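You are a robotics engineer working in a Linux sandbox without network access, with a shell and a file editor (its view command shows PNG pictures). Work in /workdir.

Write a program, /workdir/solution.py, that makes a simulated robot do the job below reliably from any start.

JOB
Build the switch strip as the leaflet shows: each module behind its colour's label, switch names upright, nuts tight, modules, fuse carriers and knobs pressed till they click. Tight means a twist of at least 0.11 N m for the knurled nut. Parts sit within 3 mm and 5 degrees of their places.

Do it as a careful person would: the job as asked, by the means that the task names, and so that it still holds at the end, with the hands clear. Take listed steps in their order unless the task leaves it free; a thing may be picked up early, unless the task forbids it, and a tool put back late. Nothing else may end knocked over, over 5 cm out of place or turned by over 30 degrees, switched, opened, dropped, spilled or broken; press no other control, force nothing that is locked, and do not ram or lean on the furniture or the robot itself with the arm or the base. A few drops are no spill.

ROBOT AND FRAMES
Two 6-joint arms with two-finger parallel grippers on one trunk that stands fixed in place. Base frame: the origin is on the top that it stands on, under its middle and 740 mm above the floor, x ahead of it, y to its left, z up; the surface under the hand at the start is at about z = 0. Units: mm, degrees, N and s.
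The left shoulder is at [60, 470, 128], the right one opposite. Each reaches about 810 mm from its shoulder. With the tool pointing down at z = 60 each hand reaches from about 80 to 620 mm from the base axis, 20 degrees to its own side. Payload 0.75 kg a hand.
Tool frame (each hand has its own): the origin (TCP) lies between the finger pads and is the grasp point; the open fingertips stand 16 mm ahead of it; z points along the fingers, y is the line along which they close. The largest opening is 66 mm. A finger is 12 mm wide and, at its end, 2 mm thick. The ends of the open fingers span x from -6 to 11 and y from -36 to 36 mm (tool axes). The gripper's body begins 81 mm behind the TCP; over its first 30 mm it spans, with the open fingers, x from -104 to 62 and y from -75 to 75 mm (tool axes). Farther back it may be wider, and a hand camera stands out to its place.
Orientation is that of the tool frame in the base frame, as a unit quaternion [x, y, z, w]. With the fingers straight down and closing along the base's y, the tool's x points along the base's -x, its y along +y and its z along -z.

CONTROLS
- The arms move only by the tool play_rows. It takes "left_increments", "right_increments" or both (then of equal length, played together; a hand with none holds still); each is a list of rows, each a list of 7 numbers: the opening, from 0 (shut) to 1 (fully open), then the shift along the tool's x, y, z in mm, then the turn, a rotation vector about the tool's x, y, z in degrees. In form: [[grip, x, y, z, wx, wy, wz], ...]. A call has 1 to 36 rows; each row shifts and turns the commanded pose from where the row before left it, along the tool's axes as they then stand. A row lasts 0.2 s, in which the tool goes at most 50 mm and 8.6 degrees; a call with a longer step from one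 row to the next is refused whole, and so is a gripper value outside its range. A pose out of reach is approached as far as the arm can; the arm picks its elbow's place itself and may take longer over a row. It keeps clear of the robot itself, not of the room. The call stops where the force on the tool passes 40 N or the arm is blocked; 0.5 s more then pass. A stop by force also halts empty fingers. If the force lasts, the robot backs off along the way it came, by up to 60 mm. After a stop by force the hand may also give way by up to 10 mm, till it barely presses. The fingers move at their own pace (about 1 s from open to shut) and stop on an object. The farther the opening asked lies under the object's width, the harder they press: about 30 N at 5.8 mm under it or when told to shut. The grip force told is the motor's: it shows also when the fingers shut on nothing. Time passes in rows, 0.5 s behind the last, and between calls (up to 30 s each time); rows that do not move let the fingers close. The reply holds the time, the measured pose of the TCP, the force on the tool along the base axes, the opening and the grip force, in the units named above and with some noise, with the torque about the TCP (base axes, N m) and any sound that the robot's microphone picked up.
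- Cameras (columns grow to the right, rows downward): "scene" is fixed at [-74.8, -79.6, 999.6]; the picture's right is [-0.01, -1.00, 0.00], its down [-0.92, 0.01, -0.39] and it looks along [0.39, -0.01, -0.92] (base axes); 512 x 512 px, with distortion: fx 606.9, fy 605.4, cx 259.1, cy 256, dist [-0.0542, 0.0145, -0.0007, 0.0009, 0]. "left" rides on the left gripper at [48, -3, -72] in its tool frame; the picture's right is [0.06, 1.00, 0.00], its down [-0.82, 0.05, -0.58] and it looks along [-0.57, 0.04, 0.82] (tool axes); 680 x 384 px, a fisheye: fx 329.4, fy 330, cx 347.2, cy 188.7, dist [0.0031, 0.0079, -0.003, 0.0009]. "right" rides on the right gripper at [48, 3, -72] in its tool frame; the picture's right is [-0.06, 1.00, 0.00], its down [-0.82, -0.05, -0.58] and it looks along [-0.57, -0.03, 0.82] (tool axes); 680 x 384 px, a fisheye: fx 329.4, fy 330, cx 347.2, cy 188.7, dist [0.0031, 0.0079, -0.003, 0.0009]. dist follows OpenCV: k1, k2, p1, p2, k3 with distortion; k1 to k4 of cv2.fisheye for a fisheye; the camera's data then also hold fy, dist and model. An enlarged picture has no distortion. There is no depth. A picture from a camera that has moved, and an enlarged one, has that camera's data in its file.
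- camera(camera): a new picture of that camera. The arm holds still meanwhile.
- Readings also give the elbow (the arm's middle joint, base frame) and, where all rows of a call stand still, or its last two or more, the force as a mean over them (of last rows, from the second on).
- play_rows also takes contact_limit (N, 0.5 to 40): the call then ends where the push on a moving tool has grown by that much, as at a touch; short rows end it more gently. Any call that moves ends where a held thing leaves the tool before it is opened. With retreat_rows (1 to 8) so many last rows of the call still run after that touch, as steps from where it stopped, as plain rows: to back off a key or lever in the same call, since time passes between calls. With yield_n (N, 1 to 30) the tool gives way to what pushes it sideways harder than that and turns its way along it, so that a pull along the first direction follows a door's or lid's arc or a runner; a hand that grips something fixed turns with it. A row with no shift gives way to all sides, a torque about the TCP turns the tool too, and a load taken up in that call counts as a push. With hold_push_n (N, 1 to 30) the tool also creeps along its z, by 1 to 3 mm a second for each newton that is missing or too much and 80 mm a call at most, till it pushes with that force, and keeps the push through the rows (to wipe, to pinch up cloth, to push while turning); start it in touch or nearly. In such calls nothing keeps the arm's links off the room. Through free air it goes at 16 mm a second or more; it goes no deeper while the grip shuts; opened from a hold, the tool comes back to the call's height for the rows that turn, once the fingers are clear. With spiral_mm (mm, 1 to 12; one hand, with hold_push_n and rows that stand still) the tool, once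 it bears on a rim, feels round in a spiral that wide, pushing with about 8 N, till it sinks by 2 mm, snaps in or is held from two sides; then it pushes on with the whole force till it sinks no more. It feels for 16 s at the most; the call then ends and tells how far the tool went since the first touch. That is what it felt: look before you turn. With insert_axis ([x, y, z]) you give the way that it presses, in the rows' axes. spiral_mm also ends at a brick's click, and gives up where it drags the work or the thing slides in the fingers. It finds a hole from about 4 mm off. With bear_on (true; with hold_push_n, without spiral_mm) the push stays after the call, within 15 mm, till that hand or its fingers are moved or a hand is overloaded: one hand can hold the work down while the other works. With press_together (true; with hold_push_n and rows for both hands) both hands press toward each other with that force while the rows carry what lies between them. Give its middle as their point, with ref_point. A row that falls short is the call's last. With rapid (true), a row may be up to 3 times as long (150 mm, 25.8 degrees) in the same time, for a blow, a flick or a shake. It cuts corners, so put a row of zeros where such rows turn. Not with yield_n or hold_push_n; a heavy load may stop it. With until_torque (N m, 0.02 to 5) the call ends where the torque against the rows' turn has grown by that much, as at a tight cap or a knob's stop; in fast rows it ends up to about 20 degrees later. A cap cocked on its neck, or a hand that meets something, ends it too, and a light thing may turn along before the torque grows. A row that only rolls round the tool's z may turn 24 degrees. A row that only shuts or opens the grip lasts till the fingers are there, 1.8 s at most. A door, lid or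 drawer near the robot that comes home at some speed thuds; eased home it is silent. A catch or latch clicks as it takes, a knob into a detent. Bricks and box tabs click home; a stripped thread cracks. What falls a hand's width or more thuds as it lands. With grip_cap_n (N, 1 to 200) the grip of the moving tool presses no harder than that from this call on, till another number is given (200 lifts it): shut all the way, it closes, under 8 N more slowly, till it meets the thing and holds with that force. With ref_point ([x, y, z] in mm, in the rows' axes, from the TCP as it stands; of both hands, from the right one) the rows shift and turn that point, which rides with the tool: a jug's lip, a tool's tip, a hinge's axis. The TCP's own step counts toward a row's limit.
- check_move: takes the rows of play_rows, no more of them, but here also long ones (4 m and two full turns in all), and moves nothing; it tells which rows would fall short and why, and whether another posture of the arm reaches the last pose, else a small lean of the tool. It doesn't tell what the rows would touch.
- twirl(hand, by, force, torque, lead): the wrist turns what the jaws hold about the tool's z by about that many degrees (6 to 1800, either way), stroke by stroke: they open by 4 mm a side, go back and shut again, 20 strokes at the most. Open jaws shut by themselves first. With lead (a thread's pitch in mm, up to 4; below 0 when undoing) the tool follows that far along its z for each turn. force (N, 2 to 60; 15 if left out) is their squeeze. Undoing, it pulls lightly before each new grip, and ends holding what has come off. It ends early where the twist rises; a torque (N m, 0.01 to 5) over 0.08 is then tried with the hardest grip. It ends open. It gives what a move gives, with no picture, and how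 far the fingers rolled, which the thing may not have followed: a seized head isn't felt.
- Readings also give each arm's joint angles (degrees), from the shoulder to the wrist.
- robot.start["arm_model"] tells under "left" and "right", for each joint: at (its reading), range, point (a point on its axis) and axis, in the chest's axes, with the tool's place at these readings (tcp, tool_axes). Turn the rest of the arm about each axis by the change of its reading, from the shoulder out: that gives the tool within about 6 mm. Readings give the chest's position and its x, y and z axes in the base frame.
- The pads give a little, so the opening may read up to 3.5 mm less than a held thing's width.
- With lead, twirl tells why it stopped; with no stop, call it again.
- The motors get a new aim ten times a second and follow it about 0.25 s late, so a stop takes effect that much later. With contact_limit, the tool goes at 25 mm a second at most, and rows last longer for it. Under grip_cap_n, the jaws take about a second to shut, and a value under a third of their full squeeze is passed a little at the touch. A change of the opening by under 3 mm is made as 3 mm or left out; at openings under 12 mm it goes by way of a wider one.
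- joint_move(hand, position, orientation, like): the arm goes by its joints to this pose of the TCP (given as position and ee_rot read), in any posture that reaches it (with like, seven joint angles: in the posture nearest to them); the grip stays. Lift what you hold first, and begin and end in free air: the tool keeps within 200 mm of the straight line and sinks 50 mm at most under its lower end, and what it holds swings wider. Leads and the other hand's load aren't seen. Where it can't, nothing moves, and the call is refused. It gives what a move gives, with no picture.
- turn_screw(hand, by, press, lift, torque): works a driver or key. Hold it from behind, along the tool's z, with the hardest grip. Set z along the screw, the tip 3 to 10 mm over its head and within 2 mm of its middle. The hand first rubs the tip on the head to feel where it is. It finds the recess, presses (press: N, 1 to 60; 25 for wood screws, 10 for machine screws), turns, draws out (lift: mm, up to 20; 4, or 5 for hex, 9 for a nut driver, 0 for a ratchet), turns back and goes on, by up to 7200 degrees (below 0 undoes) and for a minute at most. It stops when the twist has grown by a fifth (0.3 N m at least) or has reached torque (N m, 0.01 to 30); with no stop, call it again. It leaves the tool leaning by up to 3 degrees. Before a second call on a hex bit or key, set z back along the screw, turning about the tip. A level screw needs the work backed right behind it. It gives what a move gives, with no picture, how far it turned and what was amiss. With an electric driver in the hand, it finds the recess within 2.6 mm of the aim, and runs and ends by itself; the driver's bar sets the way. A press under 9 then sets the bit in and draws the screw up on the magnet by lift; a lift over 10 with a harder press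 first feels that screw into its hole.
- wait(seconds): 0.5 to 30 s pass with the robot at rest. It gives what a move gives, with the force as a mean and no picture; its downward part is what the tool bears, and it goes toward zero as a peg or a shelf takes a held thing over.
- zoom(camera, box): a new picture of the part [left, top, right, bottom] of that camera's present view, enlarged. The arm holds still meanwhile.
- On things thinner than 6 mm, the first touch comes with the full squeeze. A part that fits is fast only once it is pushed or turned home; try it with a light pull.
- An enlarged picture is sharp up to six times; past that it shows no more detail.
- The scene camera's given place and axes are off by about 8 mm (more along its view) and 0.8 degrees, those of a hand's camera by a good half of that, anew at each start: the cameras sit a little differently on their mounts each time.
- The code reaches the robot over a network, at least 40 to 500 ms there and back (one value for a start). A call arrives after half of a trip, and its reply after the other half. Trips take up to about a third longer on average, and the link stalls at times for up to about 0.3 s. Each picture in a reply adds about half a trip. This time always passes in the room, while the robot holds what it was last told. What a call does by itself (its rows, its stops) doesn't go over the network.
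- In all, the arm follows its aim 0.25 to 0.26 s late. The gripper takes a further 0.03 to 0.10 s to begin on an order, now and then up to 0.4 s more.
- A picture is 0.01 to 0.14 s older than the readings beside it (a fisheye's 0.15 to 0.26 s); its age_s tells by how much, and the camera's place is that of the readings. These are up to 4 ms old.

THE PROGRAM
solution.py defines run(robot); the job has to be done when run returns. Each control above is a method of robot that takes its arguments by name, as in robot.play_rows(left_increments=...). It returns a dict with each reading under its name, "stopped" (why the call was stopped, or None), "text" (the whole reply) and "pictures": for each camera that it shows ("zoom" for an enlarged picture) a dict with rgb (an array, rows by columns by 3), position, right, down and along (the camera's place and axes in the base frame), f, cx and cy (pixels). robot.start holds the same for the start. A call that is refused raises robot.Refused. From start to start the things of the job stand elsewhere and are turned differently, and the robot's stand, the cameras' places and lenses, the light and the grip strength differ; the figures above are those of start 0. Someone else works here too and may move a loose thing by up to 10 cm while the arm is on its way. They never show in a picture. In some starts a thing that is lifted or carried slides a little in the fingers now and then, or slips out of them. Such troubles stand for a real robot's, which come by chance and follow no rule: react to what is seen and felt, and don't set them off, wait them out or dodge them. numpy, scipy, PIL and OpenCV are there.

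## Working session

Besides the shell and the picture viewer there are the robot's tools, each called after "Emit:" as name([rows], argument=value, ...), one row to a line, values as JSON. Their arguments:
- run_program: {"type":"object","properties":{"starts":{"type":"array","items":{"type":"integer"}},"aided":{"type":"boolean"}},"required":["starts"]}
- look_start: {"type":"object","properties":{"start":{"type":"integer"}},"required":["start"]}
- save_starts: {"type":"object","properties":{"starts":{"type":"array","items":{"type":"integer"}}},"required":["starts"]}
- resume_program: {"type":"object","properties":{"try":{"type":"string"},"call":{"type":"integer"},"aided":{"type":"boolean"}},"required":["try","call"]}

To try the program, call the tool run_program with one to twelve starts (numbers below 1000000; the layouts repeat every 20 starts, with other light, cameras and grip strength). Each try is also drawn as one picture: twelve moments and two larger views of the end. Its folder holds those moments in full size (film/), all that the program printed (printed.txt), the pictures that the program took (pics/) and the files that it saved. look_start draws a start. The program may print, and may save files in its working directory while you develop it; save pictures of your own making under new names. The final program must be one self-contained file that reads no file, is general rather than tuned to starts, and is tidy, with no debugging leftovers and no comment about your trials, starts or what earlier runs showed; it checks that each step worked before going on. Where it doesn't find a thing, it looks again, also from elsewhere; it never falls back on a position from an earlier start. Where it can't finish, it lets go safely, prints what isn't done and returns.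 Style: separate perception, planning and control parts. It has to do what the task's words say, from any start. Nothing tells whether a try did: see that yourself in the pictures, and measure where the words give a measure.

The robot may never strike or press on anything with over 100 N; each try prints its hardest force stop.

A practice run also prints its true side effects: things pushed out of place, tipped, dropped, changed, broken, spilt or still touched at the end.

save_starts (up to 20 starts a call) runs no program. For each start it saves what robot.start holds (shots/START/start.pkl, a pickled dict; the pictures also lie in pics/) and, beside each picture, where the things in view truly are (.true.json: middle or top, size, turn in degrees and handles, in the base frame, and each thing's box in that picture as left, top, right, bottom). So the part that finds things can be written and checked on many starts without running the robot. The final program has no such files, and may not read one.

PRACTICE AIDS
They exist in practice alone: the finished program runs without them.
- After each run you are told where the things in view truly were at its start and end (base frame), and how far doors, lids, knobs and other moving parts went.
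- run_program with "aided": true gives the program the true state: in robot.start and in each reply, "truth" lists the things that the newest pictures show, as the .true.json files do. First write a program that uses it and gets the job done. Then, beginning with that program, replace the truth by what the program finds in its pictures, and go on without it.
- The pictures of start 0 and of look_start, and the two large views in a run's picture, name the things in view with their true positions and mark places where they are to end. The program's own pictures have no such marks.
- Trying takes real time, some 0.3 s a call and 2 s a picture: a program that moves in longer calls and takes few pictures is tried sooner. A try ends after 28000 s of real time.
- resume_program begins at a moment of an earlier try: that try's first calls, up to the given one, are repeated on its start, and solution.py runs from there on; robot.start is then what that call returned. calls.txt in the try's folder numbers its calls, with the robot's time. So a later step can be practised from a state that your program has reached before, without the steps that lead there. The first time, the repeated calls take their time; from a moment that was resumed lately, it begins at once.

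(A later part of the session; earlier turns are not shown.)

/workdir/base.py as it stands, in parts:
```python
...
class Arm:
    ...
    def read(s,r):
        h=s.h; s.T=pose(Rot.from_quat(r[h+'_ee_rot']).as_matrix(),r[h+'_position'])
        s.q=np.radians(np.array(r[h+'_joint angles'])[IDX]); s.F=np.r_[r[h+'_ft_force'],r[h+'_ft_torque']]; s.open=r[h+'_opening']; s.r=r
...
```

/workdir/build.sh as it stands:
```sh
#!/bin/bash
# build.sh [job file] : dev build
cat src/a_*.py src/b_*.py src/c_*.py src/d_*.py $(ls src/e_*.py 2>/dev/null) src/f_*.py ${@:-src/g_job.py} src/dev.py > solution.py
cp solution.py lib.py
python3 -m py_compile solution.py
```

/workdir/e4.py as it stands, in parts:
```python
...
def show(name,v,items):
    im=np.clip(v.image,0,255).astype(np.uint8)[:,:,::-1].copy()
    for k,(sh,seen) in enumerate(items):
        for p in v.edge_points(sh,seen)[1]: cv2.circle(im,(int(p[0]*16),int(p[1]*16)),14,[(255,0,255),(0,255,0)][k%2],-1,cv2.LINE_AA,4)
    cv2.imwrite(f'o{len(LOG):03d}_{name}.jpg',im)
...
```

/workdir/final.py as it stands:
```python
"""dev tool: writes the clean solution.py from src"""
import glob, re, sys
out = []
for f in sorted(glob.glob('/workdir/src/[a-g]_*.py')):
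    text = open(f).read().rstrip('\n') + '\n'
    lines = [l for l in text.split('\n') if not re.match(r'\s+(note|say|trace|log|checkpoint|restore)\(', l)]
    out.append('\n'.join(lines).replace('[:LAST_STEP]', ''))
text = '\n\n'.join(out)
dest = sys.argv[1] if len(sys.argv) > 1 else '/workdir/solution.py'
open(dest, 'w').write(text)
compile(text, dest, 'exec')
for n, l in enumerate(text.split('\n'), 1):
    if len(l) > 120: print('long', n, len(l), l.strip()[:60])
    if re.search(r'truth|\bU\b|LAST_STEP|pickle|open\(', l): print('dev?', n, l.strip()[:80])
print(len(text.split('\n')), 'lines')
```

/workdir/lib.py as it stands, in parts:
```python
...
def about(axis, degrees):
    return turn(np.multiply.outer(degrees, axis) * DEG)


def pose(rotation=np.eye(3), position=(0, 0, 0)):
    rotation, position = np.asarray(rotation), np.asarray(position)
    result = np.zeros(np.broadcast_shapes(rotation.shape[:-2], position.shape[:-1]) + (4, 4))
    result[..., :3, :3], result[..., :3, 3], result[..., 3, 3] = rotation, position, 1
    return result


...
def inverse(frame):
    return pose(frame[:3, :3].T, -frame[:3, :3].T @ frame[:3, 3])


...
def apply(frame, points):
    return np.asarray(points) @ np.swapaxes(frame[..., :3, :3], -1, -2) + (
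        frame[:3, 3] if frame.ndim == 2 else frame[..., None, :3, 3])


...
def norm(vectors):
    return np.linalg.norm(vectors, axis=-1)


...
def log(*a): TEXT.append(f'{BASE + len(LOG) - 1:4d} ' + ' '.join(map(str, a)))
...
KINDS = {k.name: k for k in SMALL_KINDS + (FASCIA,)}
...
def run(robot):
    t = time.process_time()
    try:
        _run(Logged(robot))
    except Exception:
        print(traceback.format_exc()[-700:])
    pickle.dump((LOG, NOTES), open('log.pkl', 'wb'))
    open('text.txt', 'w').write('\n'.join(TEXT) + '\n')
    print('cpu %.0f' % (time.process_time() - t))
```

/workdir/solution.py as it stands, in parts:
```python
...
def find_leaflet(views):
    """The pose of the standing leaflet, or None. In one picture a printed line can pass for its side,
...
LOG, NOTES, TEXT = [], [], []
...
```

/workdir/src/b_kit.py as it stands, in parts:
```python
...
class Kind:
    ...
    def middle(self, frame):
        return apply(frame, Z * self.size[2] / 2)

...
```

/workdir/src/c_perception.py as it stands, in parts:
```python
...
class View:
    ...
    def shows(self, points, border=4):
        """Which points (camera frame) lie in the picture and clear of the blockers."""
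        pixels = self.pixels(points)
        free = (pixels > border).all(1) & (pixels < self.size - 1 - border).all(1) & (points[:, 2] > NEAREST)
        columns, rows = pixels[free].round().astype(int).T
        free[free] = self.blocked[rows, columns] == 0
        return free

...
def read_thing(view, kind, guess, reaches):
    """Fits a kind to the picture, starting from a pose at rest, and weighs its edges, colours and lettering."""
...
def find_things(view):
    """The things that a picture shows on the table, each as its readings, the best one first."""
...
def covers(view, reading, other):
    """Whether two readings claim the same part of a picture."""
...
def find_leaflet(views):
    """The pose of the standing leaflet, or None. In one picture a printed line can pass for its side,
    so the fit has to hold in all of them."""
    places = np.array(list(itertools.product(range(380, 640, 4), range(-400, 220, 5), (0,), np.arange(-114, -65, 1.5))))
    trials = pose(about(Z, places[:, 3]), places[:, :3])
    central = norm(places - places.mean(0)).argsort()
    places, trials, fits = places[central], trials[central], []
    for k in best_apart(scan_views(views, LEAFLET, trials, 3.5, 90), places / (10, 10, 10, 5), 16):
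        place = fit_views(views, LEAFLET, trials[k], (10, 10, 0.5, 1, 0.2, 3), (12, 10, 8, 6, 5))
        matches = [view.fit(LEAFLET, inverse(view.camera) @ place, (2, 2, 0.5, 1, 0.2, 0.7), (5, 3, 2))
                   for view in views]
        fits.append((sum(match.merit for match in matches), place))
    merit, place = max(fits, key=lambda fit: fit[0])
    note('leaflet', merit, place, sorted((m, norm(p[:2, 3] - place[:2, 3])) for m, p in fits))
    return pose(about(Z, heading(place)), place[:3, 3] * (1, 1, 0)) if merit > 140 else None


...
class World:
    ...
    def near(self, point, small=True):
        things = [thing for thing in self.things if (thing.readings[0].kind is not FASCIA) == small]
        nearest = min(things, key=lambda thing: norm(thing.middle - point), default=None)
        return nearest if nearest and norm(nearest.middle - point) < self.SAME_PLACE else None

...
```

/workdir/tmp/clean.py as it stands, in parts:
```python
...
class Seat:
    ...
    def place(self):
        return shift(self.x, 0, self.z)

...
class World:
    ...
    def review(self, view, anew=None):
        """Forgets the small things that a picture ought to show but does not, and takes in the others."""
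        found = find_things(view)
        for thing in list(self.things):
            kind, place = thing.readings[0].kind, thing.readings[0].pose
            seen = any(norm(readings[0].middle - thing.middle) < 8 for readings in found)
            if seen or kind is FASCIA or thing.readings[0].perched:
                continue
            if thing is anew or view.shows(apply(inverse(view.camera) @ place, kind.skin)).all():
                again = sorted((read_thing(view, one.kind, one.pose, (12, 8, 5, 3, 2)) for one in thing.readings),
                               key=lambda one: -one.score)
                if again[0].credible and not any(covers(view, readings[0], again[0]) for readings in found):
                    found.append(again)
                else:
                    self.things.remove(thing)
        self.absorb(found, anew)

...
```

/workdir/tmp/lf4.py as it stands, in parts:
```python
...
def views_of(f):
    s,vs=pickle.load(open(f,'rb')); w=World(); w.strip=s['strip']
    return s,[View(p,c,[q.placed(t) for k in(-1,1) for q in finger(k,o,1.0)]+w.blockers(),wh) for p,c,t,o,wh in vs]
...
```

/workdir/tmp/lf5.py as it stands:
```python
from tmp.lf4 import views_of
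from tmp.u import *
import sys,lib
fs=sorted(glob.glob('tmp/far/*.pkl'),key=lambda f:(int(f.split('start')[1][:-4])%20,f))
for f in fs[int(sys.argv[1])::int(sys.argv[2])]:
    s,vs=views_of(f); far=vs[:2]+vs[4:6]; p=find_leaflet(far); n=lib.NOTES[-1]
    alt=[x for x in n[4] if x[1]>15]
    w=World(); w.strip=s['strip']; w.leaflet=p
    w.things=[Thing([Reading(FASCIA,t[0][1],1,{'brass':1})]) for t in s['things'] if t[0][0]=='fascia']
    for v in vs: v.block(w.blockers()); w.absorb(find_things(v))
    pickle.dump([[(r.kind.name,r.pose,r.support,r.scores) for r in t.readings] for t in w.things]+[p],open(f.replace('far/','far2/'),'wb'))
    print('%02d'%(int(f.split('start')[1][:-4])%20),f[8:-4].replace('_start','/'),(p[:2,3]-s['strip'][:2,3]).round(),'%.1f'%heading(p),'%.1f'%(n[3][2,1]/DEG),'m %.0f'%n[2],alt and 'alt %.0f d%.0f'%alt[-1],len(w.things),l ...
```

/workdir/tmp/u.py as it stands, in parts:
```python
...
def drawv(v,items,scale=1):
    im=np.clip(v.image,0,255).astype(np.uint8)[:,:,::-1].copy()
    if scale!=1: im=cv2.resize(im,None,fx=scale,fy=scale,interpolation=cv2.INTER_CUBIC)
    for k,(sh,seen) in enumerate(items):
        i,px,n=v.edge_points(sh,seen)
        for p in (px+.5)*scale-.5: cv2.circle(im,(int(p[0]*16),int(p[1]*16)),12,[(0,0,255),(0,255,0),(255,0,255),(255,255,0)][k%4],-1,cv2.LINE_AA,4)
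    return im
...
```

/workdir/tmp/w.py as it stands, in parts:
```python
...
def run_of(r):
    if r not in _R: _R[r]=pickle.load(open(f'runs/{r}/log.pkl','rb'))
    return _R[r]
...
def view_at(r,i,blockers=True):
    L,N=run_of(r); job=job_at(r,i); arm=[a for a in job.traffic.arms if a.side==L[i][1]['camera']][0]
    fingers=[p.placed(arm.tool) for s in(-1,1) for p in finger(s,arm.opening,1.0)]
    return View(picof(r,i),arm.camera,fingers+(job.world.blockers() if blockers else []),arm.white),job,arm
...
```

```bash
cd /workdir && python3 - <<'E'
from tmp.ed import *
sub(P,"(10, 10, 0.5, 1, 0.2, 3), (12, 10, 8, 6, 5))","(10, 10, 0.5, 1, 0.2, 3), (12, 12, 12, 10, 8, 6, 5, 5))")
E
./build.sh; cat > tmp/lf6.py <<'E'
from tmp.u import *
STRIP={k:(350,-100) for k in(0,1,2,3,11,13,15,19)}|{k:(300,-150) for k in(4,5,7,8)}|{6:(300,-50),16:(300,-50),9:(300,-100),10:(300,-100),14:(300,-100),12:(350,0),17:(300,50),18:(350,-150)}
fs=sorted(glob.glob('tmp/far2/*.pkl'),key=lambda f:(int(f.split('start')[1][:-4])%20,f))
for f in fs:
    k=int(f.split('start')[1][:-4])%20; *th,p=pickle.load(open(f,'rb')); s=pickle.load(open(f.replace('far2','far'),'rb'))[0]
    j=json.load(open(f'shots/{k}/pics/000_scene.true.json')); j=j if isinstance(j,list) else j['things']
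    T=s['strip']@inverse(pose(about(Z,-90),(*STRIP[k],0)))
    tr=[(t['name'],apply(T,t.get('centre') or t.get('middle'))) for t in j]
    ms=[KINDS[t[0][0]].middle(t[0][1]) for t in th]
    miss=[n for n,c in tr if min(norm(m[:2]-c[:2]) for m in ms)>18]
    wrong=[(n,th[i][0][0]) for n,c in tr for i in [np.argmin([norm(m[:2]-c[:2]) for m in ms])] if norm(ms[i][:2]-c[:2])<=18 and th[i][0][0].split()[-1] not in n]
    ph=['%s(%d,%d)%.2f/%d'%(t[0][0][-5:],*apply(inverse(T),m)[:2],t[0][2],max(t[0][3].values())) for t,m in zip(th,ms) if min(norm(m[:2]-c[:2]) for n,c in tr)>18]
    if miss or wrong or ph: print(k,f[9:-4].replace('_start','/'),'MISS %s'%miss if miss else '','WRONG %s'%wrong if wrong else '',*ph)
E
python3 -m tmp.lf6
```

```text
0 053/220   witch(395,-333)0.49/41
1 045/101  WRONG [('green switch module', 'pilot lamp')] rrier(386,-205)0.53/47 nut(433,-313)0.69/25
1 053/221  WRONG [('green switch module', 'pilot lamp')] rrier(449,-318)0.61/46
1 067/241  WRONG [('green switch module', 'fuse holder')] nut(427,-313)0.72/30 witch(295,-392)0.46/29 rrier(299,-305)0.57/28
2 045/102  WRONG [('brown fuse holder', 'pilot lamp')] nut(380,-384)0.71/31 rrier(299,161)0.59/27 nut(304,110)0.81/42
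2 053/222 MISS ['orange fuse carrier'] WRONG [('brown fuse holder', 'pilot lamp')] nut(304,108)0.70/28
3 047/103  WRONG [('brown fuse holder', 'pilot lamp')]
3 053/223  WRONG [('brown fuse holder', 'pilot lamp')]
4 045/104  WRONG [('white pilot lamp', 'fuse holder')] rrier(401,-251)0.60/42 nut(404,-286)0.76/38 immer(313,-366)0.48/64
4 065/224   nut(404,-285)0.78/39 immer(312,-362)0.50/67 witch(293,-438)0.48/42
4 067/244   immer(313,-365)0.51/76
5 045/105  WRONG [('yellow switch module', 'pilot lamp')] rrier(401,-238)0.59/39 rrier(75,70)0.50/25
5 065/225   rrier(310,161)0.48/26 rrier(401,-246)0.57/30
6 045/106   rrier(95,92)0.60/49 rrier(92,122)0.55/25
6 065/226   rrier(90,87)0.66/44
6 067/226   rrier(89,86)0.63/38
7 045/107   rrier(326,105)0.48/26
8 047/108   rrier(411,172)0.59/36 rrier(327,101)0.49/28
9 047/109  WRONG [('brown fuse holder', 'pilot lamp')]
9 065/229  WRONG [('brown fuse holder', 'pilot lamp')]
10 051/110   immer(304,176)0.49/67 nut(123,50)0.71/29
10 065/230   witch(412,87)0.47/33 witch(304,282)0.48/46 rrier(123,51)0.65/39 nut(312,194)0.71/27 rrier(216,-367)0.49/27 nut(234,-387)0.79/39
11 051/111  WRONG [('green switch module', 'fuse holder')] nut(247,101)0.57/32
11 065/231  WRONG [('green switch module', 'fuse holder')] rrier(484,156)0.53/39 rrier(122,-298)0.58/25
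12 047/112   rrier(157,-298)0.65/33
12 051/132  WRONG [('brown fuse holder', 'pilot lamp')] witch(288,-267)0.52/57 rrier(128,37)0.51/26
12 053/212  WRONG [('brown fuse holder', 'pilot lamp')]
12 065/232  WRONG [('brown fuse holder', 'pilot lamp')]
12 067/232  WRONG [('brown fuse holder', 'pilot lamp')] nut(409,334)0.52/26
13 051/113   rrier(399,-294)0.49/27  lamp(362,-306)0.55/30  lamp(315,-402)0.50/31 rrier(324,118)0.57/25 older(420,158)0.47/36
13 053/213   witch(304,-399)0.53/44 rrier(427,136)0.48/31
13 067/233   witch(317,-403)0.51/29
15 051/115   nut(189,-359)0.80/40
15 053/215   nut(190,-360)0.78/36
15 065/235   nut(189,-359)0.73/31
16 047/116   rrier(264,-414)0.61/40  lamp(342,205)0.56/36
16 053/216  WRONG [('blue switch module', 'fuse holder')]
17 047/117  WRONG [('green switch module', 'fuse holder')] rrier(302,-260)0.52/25 rrier(93,-301)0.46/35 knob(96,-351)0.62/34
17 053/217   rrier(92,-301)0.50/41 rrier(92,-352)0.49/35
18 051/118   rrier(429,-382)0.49/29 witch(308,65)0.53/36
18 053/218  WRONG [('white pilot lamp', 'fuse holder')] rrier(387,-218)0.48/32 witch(304,68)0.50/34
18 067/238   witch(304,69)0.51/43  lamp(242,30)0.51/35 rrier(386,-222)0.60/59
19 047/119   rrier(223,-374)0.49/28
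19 053/219   rrier(223,-373)0.48/29 nut(308,-296)0.52/26 nut(282,-423)0.71/28
19 067/239   rrier(222,-375)0.48/34
```

```bash
cd /workdir && cat > tmp/lf7.py <<'E'
from tmp.u import *
import sys
for pre in sys.argv[1:]:
  for d in sorted(glob.glob(f'runs/{pre}_start*/log.pkl')):
    L,N=pickle.load(open(d,'rb')); st=[n for n in N if n[1]=='state']; txt=open(d.replace('log.pkl','text.txt')).read().split('\n')
    taken=[(int(l[:4]),np.array(l.split('[')[1].split(']')[0].split(),float)) for l in txt if ' == ' in l]
    for a,b in zip(st,st[1:]):
        mb=[KINDS[t[0][0]].middle(t[0][1]) for t in b[3]['things']]
        for t in a[3]['things']:
            m=KINDS[t[0][0]].middle(t[0][1]); sc=max(t[0][3].values())
            if t[0][2]>.7 and sc>70 and min([norm(m-x) for x in mb]+[99])>15 and not any(a[0]<=i<=b[0] and norm(p-m)<15 for i,p in taken):
                print(d[5:-8],a[0],b[0],t[0][0],m.round(),'%.2f %d'%(t[0][2],sc),[l for l in txt if 'search' in l or '!!!!' in l][:2])
E
python3 -m tmp.lf7 045 047 051 053 065 | cut -c1-220
```

```text
045_start101 57 135 switch [ 454. -295.   13.] 0.83 127 ['  56 !!!! red switch at -84 mm it is no longer where it was', ' 336 search white pilot lamp at +0 mm']
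045_start101 643 711 nut [273. -71.   5.] 0.72 89 ['  56 !!!! red switch at -84 mm it is no longer where it was', ' 336 search white pilot lamp at +0 mm']
045_start102 112 173 switch [135.  -0.  17.] 0.82 143 [' 111 !!!! yellow switch at -56 mm it is no longer where it was', ' 114 search yellow switch at -56 mm']
045_start104 477 552 dimmer [241. -11.  16.] 0.80 185 ['  53 search red switch at -84 mm', ' 109 !!!! yellow switch at -56 mm stopped in row 3 (left hand): the held thing left the tool; the commanded pose is now the meas
045_start106 112 164 nut [233.  14.   5.] 0.75 82 [' 539 search brown fuse carrier at +28 mm']
045_start107 392 448 dimmer [295. 170.  12.] 0.78 175 []
047_start103 194 252 switch [280.  61.  13.] 0.78 115 [' 193 !!!! green switch at +84 mm it is no longer where it was', ' 196 search green switch at +84 mm']
047_start108 499 629 dimmer [ 296. -137.   16.] 0.78 181 [' 497 !!!! teal dimmer at +130 mm stopped in row 21 (right hand): the held thing left the tool; the commanded pose is now the measured one', ' 503 search teal dim
047_start112 399 408 fuse holder [ 483. -252.   16.] 0.92 271 [' 384 search brown fuse holder at +28 mm', ' 397 !!!! brown fuse holder at +28 mm stopped in row 14 (right hand): the held thing left the tool; the commanded
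047_start117 187 253 switch [ 85. 102.  13.] 0.83 124 [' 186 !!!! green switch at +84 mm it is no longer where it was', ' 189 search green switch at +84 mm']
047_start119 353 444 fuse holder [ 324. -274.   12.] 0.86 154 [' 852 !!!! brass knob at +130 mm stopped in row 6 (right hand): the held thing left the tool; the commanded pose is now the measured one']
047_start119 543 566 fascia [ 458. -172.    7.] 0.99 267 [' 852 !!!! brass knob at +130 mm stopped in row 6 (right hand): the held thing left the tool; the commanded pose is now the measured one']
047_start119 854 887 knob [ 188. -147.    9.] 0.93 100 [' 852 !!!! brass knob at +130 mm stopped in row 6 (right hand): the held thing left the tool; the commanded pose is now the measured one']
051_start110 462 487 fascia [ 382. -159.    7.] 0.99 281 []
051_start111 169 204 switch [137.  44.  16.] 0.76 135 [' 168 !!!! blue switch at +56 mm it is no longer where it was', ' 171 search blue switch at +56 mm']
051_start111 474 620 fuse holder [ 355. -125.   16.] 0.93 274 [' 168 !!!! blue switch at +56 mm it is no longer where it was', ' 171 search blue switch at +56 mm']
051_start113 233 280 fuse carrier [ 197. -215.    5.] 0.81 99 [' 537 search orange fuse carrier at -28 mm']
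051_start114 131 157 switch [119.  93.  16.] 0.74 172 [' 129 !!!! blue switch at +56 mm stopped in row 5 (right hand): the held thing left the tool; the commanded pose is now the measured one', ' 156 !!!! blue switch at 
051_start114 157 215 switch [124.  39.  17.] 0.84 149 [' 129 !!!! blue switch at +56 mm stopped in row 5 (right hand): the held thing left the tool; the commanded pose is now the measured one', ' 156 !!!! blue switch at 
051_start114 268 337 fuse holder [ 417. -228.   12.] 0.80 210 [' 129 !!!! blue switch at +56 mm stopped in row 5 (right hand): the held thing left the tool; the commanded pose is now the measured one', ' 156 !!!! blue sw
051_start114 268 337 pilot lamp [ 438. -302.   12.] 0.81 162 [' 129 !!!! blue switch at +56 mm stopped in row 5 (right hand): the held thing left the tool; the commanded pose is now the measured one', ' 156 !!!! blue swi
051_start115 459 541 dimmer [300. -66.  16.] 0.81 194 [' 457 !!!! teal dimmer at +130 mm stopped in row 16 (right hand): the held thing left the tool; the commanded pose is now the measured one']
051_start118 87 144 nut [308. -82.   5.] 0.71 88 [' 411 !!!! black dimmer at -130 mm stopped in row 11 (right hand): the held thing left the tool; the commanded pose is now the measured one', ' 760 search steel nut at +1
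051_start118 413 484 dimmer [ 320. -363.   16.] 0.83 199 [' 411 !!!! black dimmer at -130 mm stopped in row 11 (right hand): the held thing left the tool; the commanded pose is now the measured one', ' 760 search steel n
051_start128 265 332 fuse carrier [ 214. -226.   14.] 0.76 90 [' 568 search brown fuse carrier at +28 mm']
053_start212 510 558 fascia [448.  59.   7.] 0.98 270 [' 509 !!!! brass fascia at +0 mm it is no longer where it was', ' 815 !!!! brass knob at -130 mm stopped in row 7 (left hand): the held thing left the tool; the comm
053_start213 391 443 nut [254. -86.   5.] 0.73 91 []
053_start214 183 188 fuse holder [ 418. -229.   12.] 0.79 205 [' 187 !!!! white pilot lamp at +0 mm it is no longer where it was', ' 700 search steel nut at +130 mm']
053_start214 188 259 pilot lamp [ 445. -316.   12.] 0.95 133 [' 187 !!!! white pilot lamp at +0 mm it is no longer where it was', ' 700 search steel nut at +130 mm']
053_start215 147 216 switch [362. 147.  17.] 0.87 160 [' 146 !!!! blue switch at +56 mm it is no longer where it was', ' 149 search blue switch at +56 mm']
053_start216 430 480 knob [ 127. -114.    9.] 0.70 83 [' 622 search brown fuse carrier at +28 mm', ' 932 search brass knob at +130 mm']
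053_start216 533 559 fascia [407.  41.   7.] 0.99 290 [' 622 search brown fuse carrier at +28 mm', ' 932 search brass knob at +130 mm']
053_start217 58 112 switch [ 217. -165.   12.] 0.83 127 ['  57 !!!! red switch at -84 mm it is no longer where it was', '  62 search red switch at -84 mm']
053_start221 600 663 knob [ 282. -139.    9.] 0.74 82 []
053_start221 600 663 nut [272. -72.   5.] 0.77 98 []
053_start223 204 246 switch [281.  60.  13.] 0.83 131 [' 203 !!!! green switch at +84 mm it is no longer where it was', ' 206 search green switch at +84 mm']
065_start227 261 317 fuse holder [248.  90.  12.] 0.99 143 [' 259 !!!! orange fuse holder at -28 mm stopped in row 8 (right hand): the held thing left the tool; the commanded pose is now the measured one', ' 326 !!!! bro
065_start227 328 341 fuse holder [ 431. -218.   12.] 0.96 209 [' 259 !!!! orange fuse holder at -28 mm stopped in row 8 (right hand): the held thing left the tool; the commanded pose is now the measured one', ' 326 !!!! 
065_start227 341 398 fuse holder [ 450. -202.   12.] 0.91 185 [' 259 !!!! orange fuse holder at -28 mm stopped in row 8 (right hand): the held thing left the tool; the commanded pose is now the measured one', ' 326 !!!! 
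065_start228 62 97 switch [ 235. -444.   16.] 0.78 130 ['  61 !!!! red switch at -84 mm it is no longer where it was', '  64 search red switch at -84 mm']
065_start228 125 193 switch [383. -22.  13.] 0.84 125 ['  61 !!!! red switch at -84 mm it is no longer where it was', '  64 search red switch at -84 mm']
065_start228 193 202 switch [171.  95.  16.] 0.71 188 ['  61 !!!! red switch at -84 mm it is no longer where it was', '  64 search red switch at -84 mm']
065_start228 202 211 switch [172. 123.  16.] 0.83 144 ['  61 !!!! red switch at -84 mm it is no longer where it was', '  64 search red switch at -84 mm']
065_start228 211 221 switch [171.  96.  16.] 0.86 146 ['  61 !!!! red switch at -84 mm it is no longer where it was', '  64 search red switch at -84 mm']
065_start228 246 282 switch [244.  34.  17.] 0.84 152 ['  61 !!!! red switch at -84 mm it is no longer where it was', '  64 search red switch at -84 mm']
065_start228 289 298 switch [172. 123.  16.] 0.84 147 ['  61 !!!! red switch at -84 mm it is no longer where it was', '  64 search red switch at -84 mm']
065_start228 298 308 switch [171.  95.  16.] 0.80 138 ['  61 !!!! red switch at -84 mm it is no longer where it was', '  64 search red switch at -84 mm']
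065_start228 308 317 switch [172. 123.  16.] 0.81 141 ['  61 !!!! red switch at -84 mm it is no longer where it was', '  64 search red switch at -84 mm']
065_start228 317 325 switch [172.  95.  16.] 0.74 124 ['  61 !!!! red switch at -84 mm it is no longer where it was', '  64 search red switch at -84 mm']
065_start228 325 351 switch [172. 123.  16.] 0.87 151 ['  61 !!!! red switch at -84 mm it is no longer where it was', '  64 search red switch at -84 mm']
065_start230 282 347 fuse holder [323. 295.  13.] 0.98 139 [' 281 !!!! orange fuse holder at -28 mm it is no longer where it was', ' 284 search orange fuse holder at -28 mm']
065_start231 112 191 switch [230.   3.  16.] 0.74 149 [' 110 !!!! yellow switch at -56 mm stopped in row 5 (right hand): the held thing left the tool; the commanded pose is now the measured one', ' 116 search yellow swit
065_start231 351 421 nut [306. -12.   5.] 0.76 91 [' 110 !!!! yellow switch at -56 mm stopped in row 5 (right hand): the held thing left the tool; the commanded pose is now the measured one', ' 116 search yellow switch a
065_start231 421 523 fuse holder [330. -37.  16.] 0.94 249 [' 110 !!!! yellow switch at -56 mm stopped in row 5 (right hand): the held thing left the tool; the commanded pose is now the measured one', ' 116 search yellow
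065_start232 142 196 switch [271. 331.  16.] 0.85 157 [' 141 !!!! blue switch at +56 mm it is no longer where it was', ' 144 search blue switch at +56 mm']
065_start233 79 133 switch [345. 108.  12.] 0.79 163 []
```

```bash
cd /workdir && cat > tmp/lf8.py <<'E'
from tmp.w import *
ims=[]
for r,a,b,m in [('045_start101',643,711,(273,-71,5)),('045_start106',112,164,(233,14,5)),('051_start113',233,280,(197,-215,5)),('051_start118',87,144,(308,-82,5)),('051_start128',265,332,(214,-226,14)),('053_start213',391,443,(254,-86,5)),('053_start216',430,480,(127,-114,9)),('053_start221',600,663,(282,-139,9)),('053_start221',600,663,(272,-72,5)),('065_start231',351,421,(306,-12,5))]:
    L,N=run_of(r)
    for n in [n for n in N if n[1]=='inspect' and a<=n[0]<=b]:
        v,job,arm=view_at(r,n[0]); t=job.world.near(np.array(m)); rd=t.readings[0]
        if not v.shows(apply(inverse(v.camera)@rd.pose,rd.kind.skin)).all(): continue
        found=find_things(v); again=read_thing(v,rd.kind,rd.pose,(12,8,5,3,2))
        print(r,n[0],rd.kind.name,'aim d%.0f'%norm(n[6]-t.middle),'again',show([again]),'cov',[show(f[:1]) for f in found if covers(v,f[0],again)])
        ims.append(cv2.resize(drawv(v,[(rd.kind.shape,inverse(v.camera)@rd.pose)]),(300,300)))
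while len(ims)%5: ims.append(ims[0]*0)
cv2.imwrite('tmp/lf.png',np.vstack([np.hstack(ims[k:k+5]) for k in range(0,len(ims),5)]))
E
python3 -m tmp.lf8
```

```text
045_start101 645 nut aim d120 again nut z1 0.26 {'steel': -31} cov []
045_start106 132 nut aim d105 again nut z1 0.05 {'steel': -106} cov []
051_start113 235 fuse carrier aim d80 again carrier z0 0.45 {'orange': -110, 'brown': -79} cov []
051_start118 112 nut aim d54 again nut z1 0.17 {'steel': -58} cov []
053_start216 448 knob aim d70 again knob z1 0.12 {'brass': -32} cov []
053_start221 620 knob aim d106 again knob z1 0.18 {'brass': -58} cov []
053_start221 602 nut aim d120 again nut z1 0.30 {'steel': -29} cov []
065_start231 410 nut aim d40 again nut z1 0.63 {'steel': 14} cov []
```

View /workdir/tmp/lf.png

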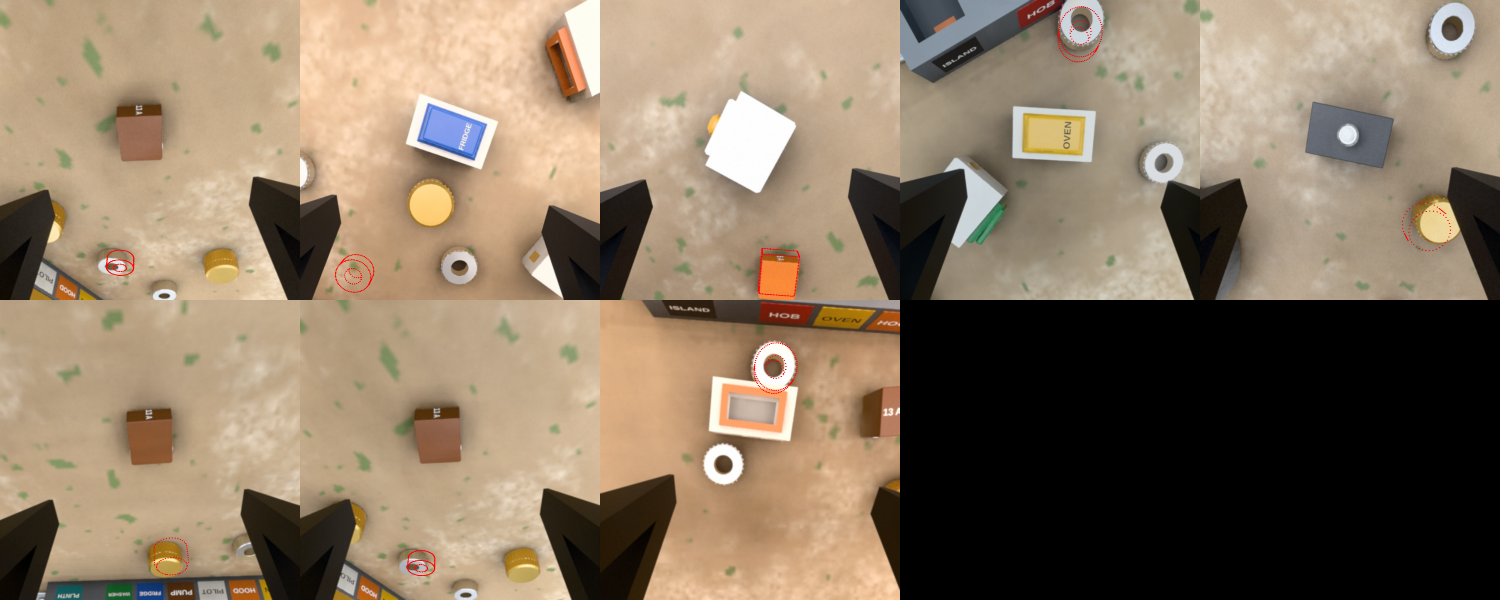

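```bash
cd /workdir && python3 - <<'E'
from tmp.ed import *
sub(P,'''        """Forgets the small things that a picture ought to show but does not, and takes in the others."""''','''        """Takes in the small things that a picture shows, and forgets those that it ought to show but does not.
        One that was seen clearly before is given up only when it is looked at anew or another has its place."""''')
sub(P,'''                if again[0].credible and not any(covers(view, readings[0], again[0]) for readings in found):
                    found.append(again)
                else:
                    self.things.remove(thing)''','''                displaced = any(covers(view, readings[0], again[0]) for readings in found)
                if again[0].credible and not displaced:
                    found.append(again)
                elif displaced or thing is anew or thing.readings[0].score < 70:
                    self.things.remove(thing)''')
E
./build.sh; cat > tmp/lf9.py <<'E'
from tmp.lf4 import views_of
from tmp.u import *
import sys,lib
fs=sorted(glob.glob('tmp/far/*.pkl'))
o=[]
for f in fs[int(sys.argv[1])::2]:
    s,vs=views_of(f); p=find_leaflet(vs[:2]+vs[4:6]); n=lib.NOTES[-1]; q=pickle.load(open(f.replace('far/','far2/'),'rb'))[-1]
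    o.append((n[2],norm(p[:2,3]-q[:2,3]),n[2]-max([x[0] for x in n[4] if x[1]>15]+[0])))
o=np.array(o); print('least merit',o[:,0].min(),'most change',o[:,1].max(),'least margins',np.sort(o[:,2])[:4])
E
(OMP_NUM_THREADS=1 python3 -m tmp.lf9 0 & OMP_NUM_THREADS=1 python3 -m tmp.lf9 1; wait); python3 final.py tmp/clean.py && python3 tmp/unused.py; python3 final.py; cp solution.py tmp/solution_068.py; cp -r src tmp/src_068
```

```text
least merit 192.0532995982443 most change 2.3585461756662442 least margins [10.  21.3 76.4 77.8]
least merit 196.89291983203498 most change 1.9572235490271757 least margins [ 87.9  98.3 114.6 119.7]
2468 lines
def run 2462
2468 lines
```

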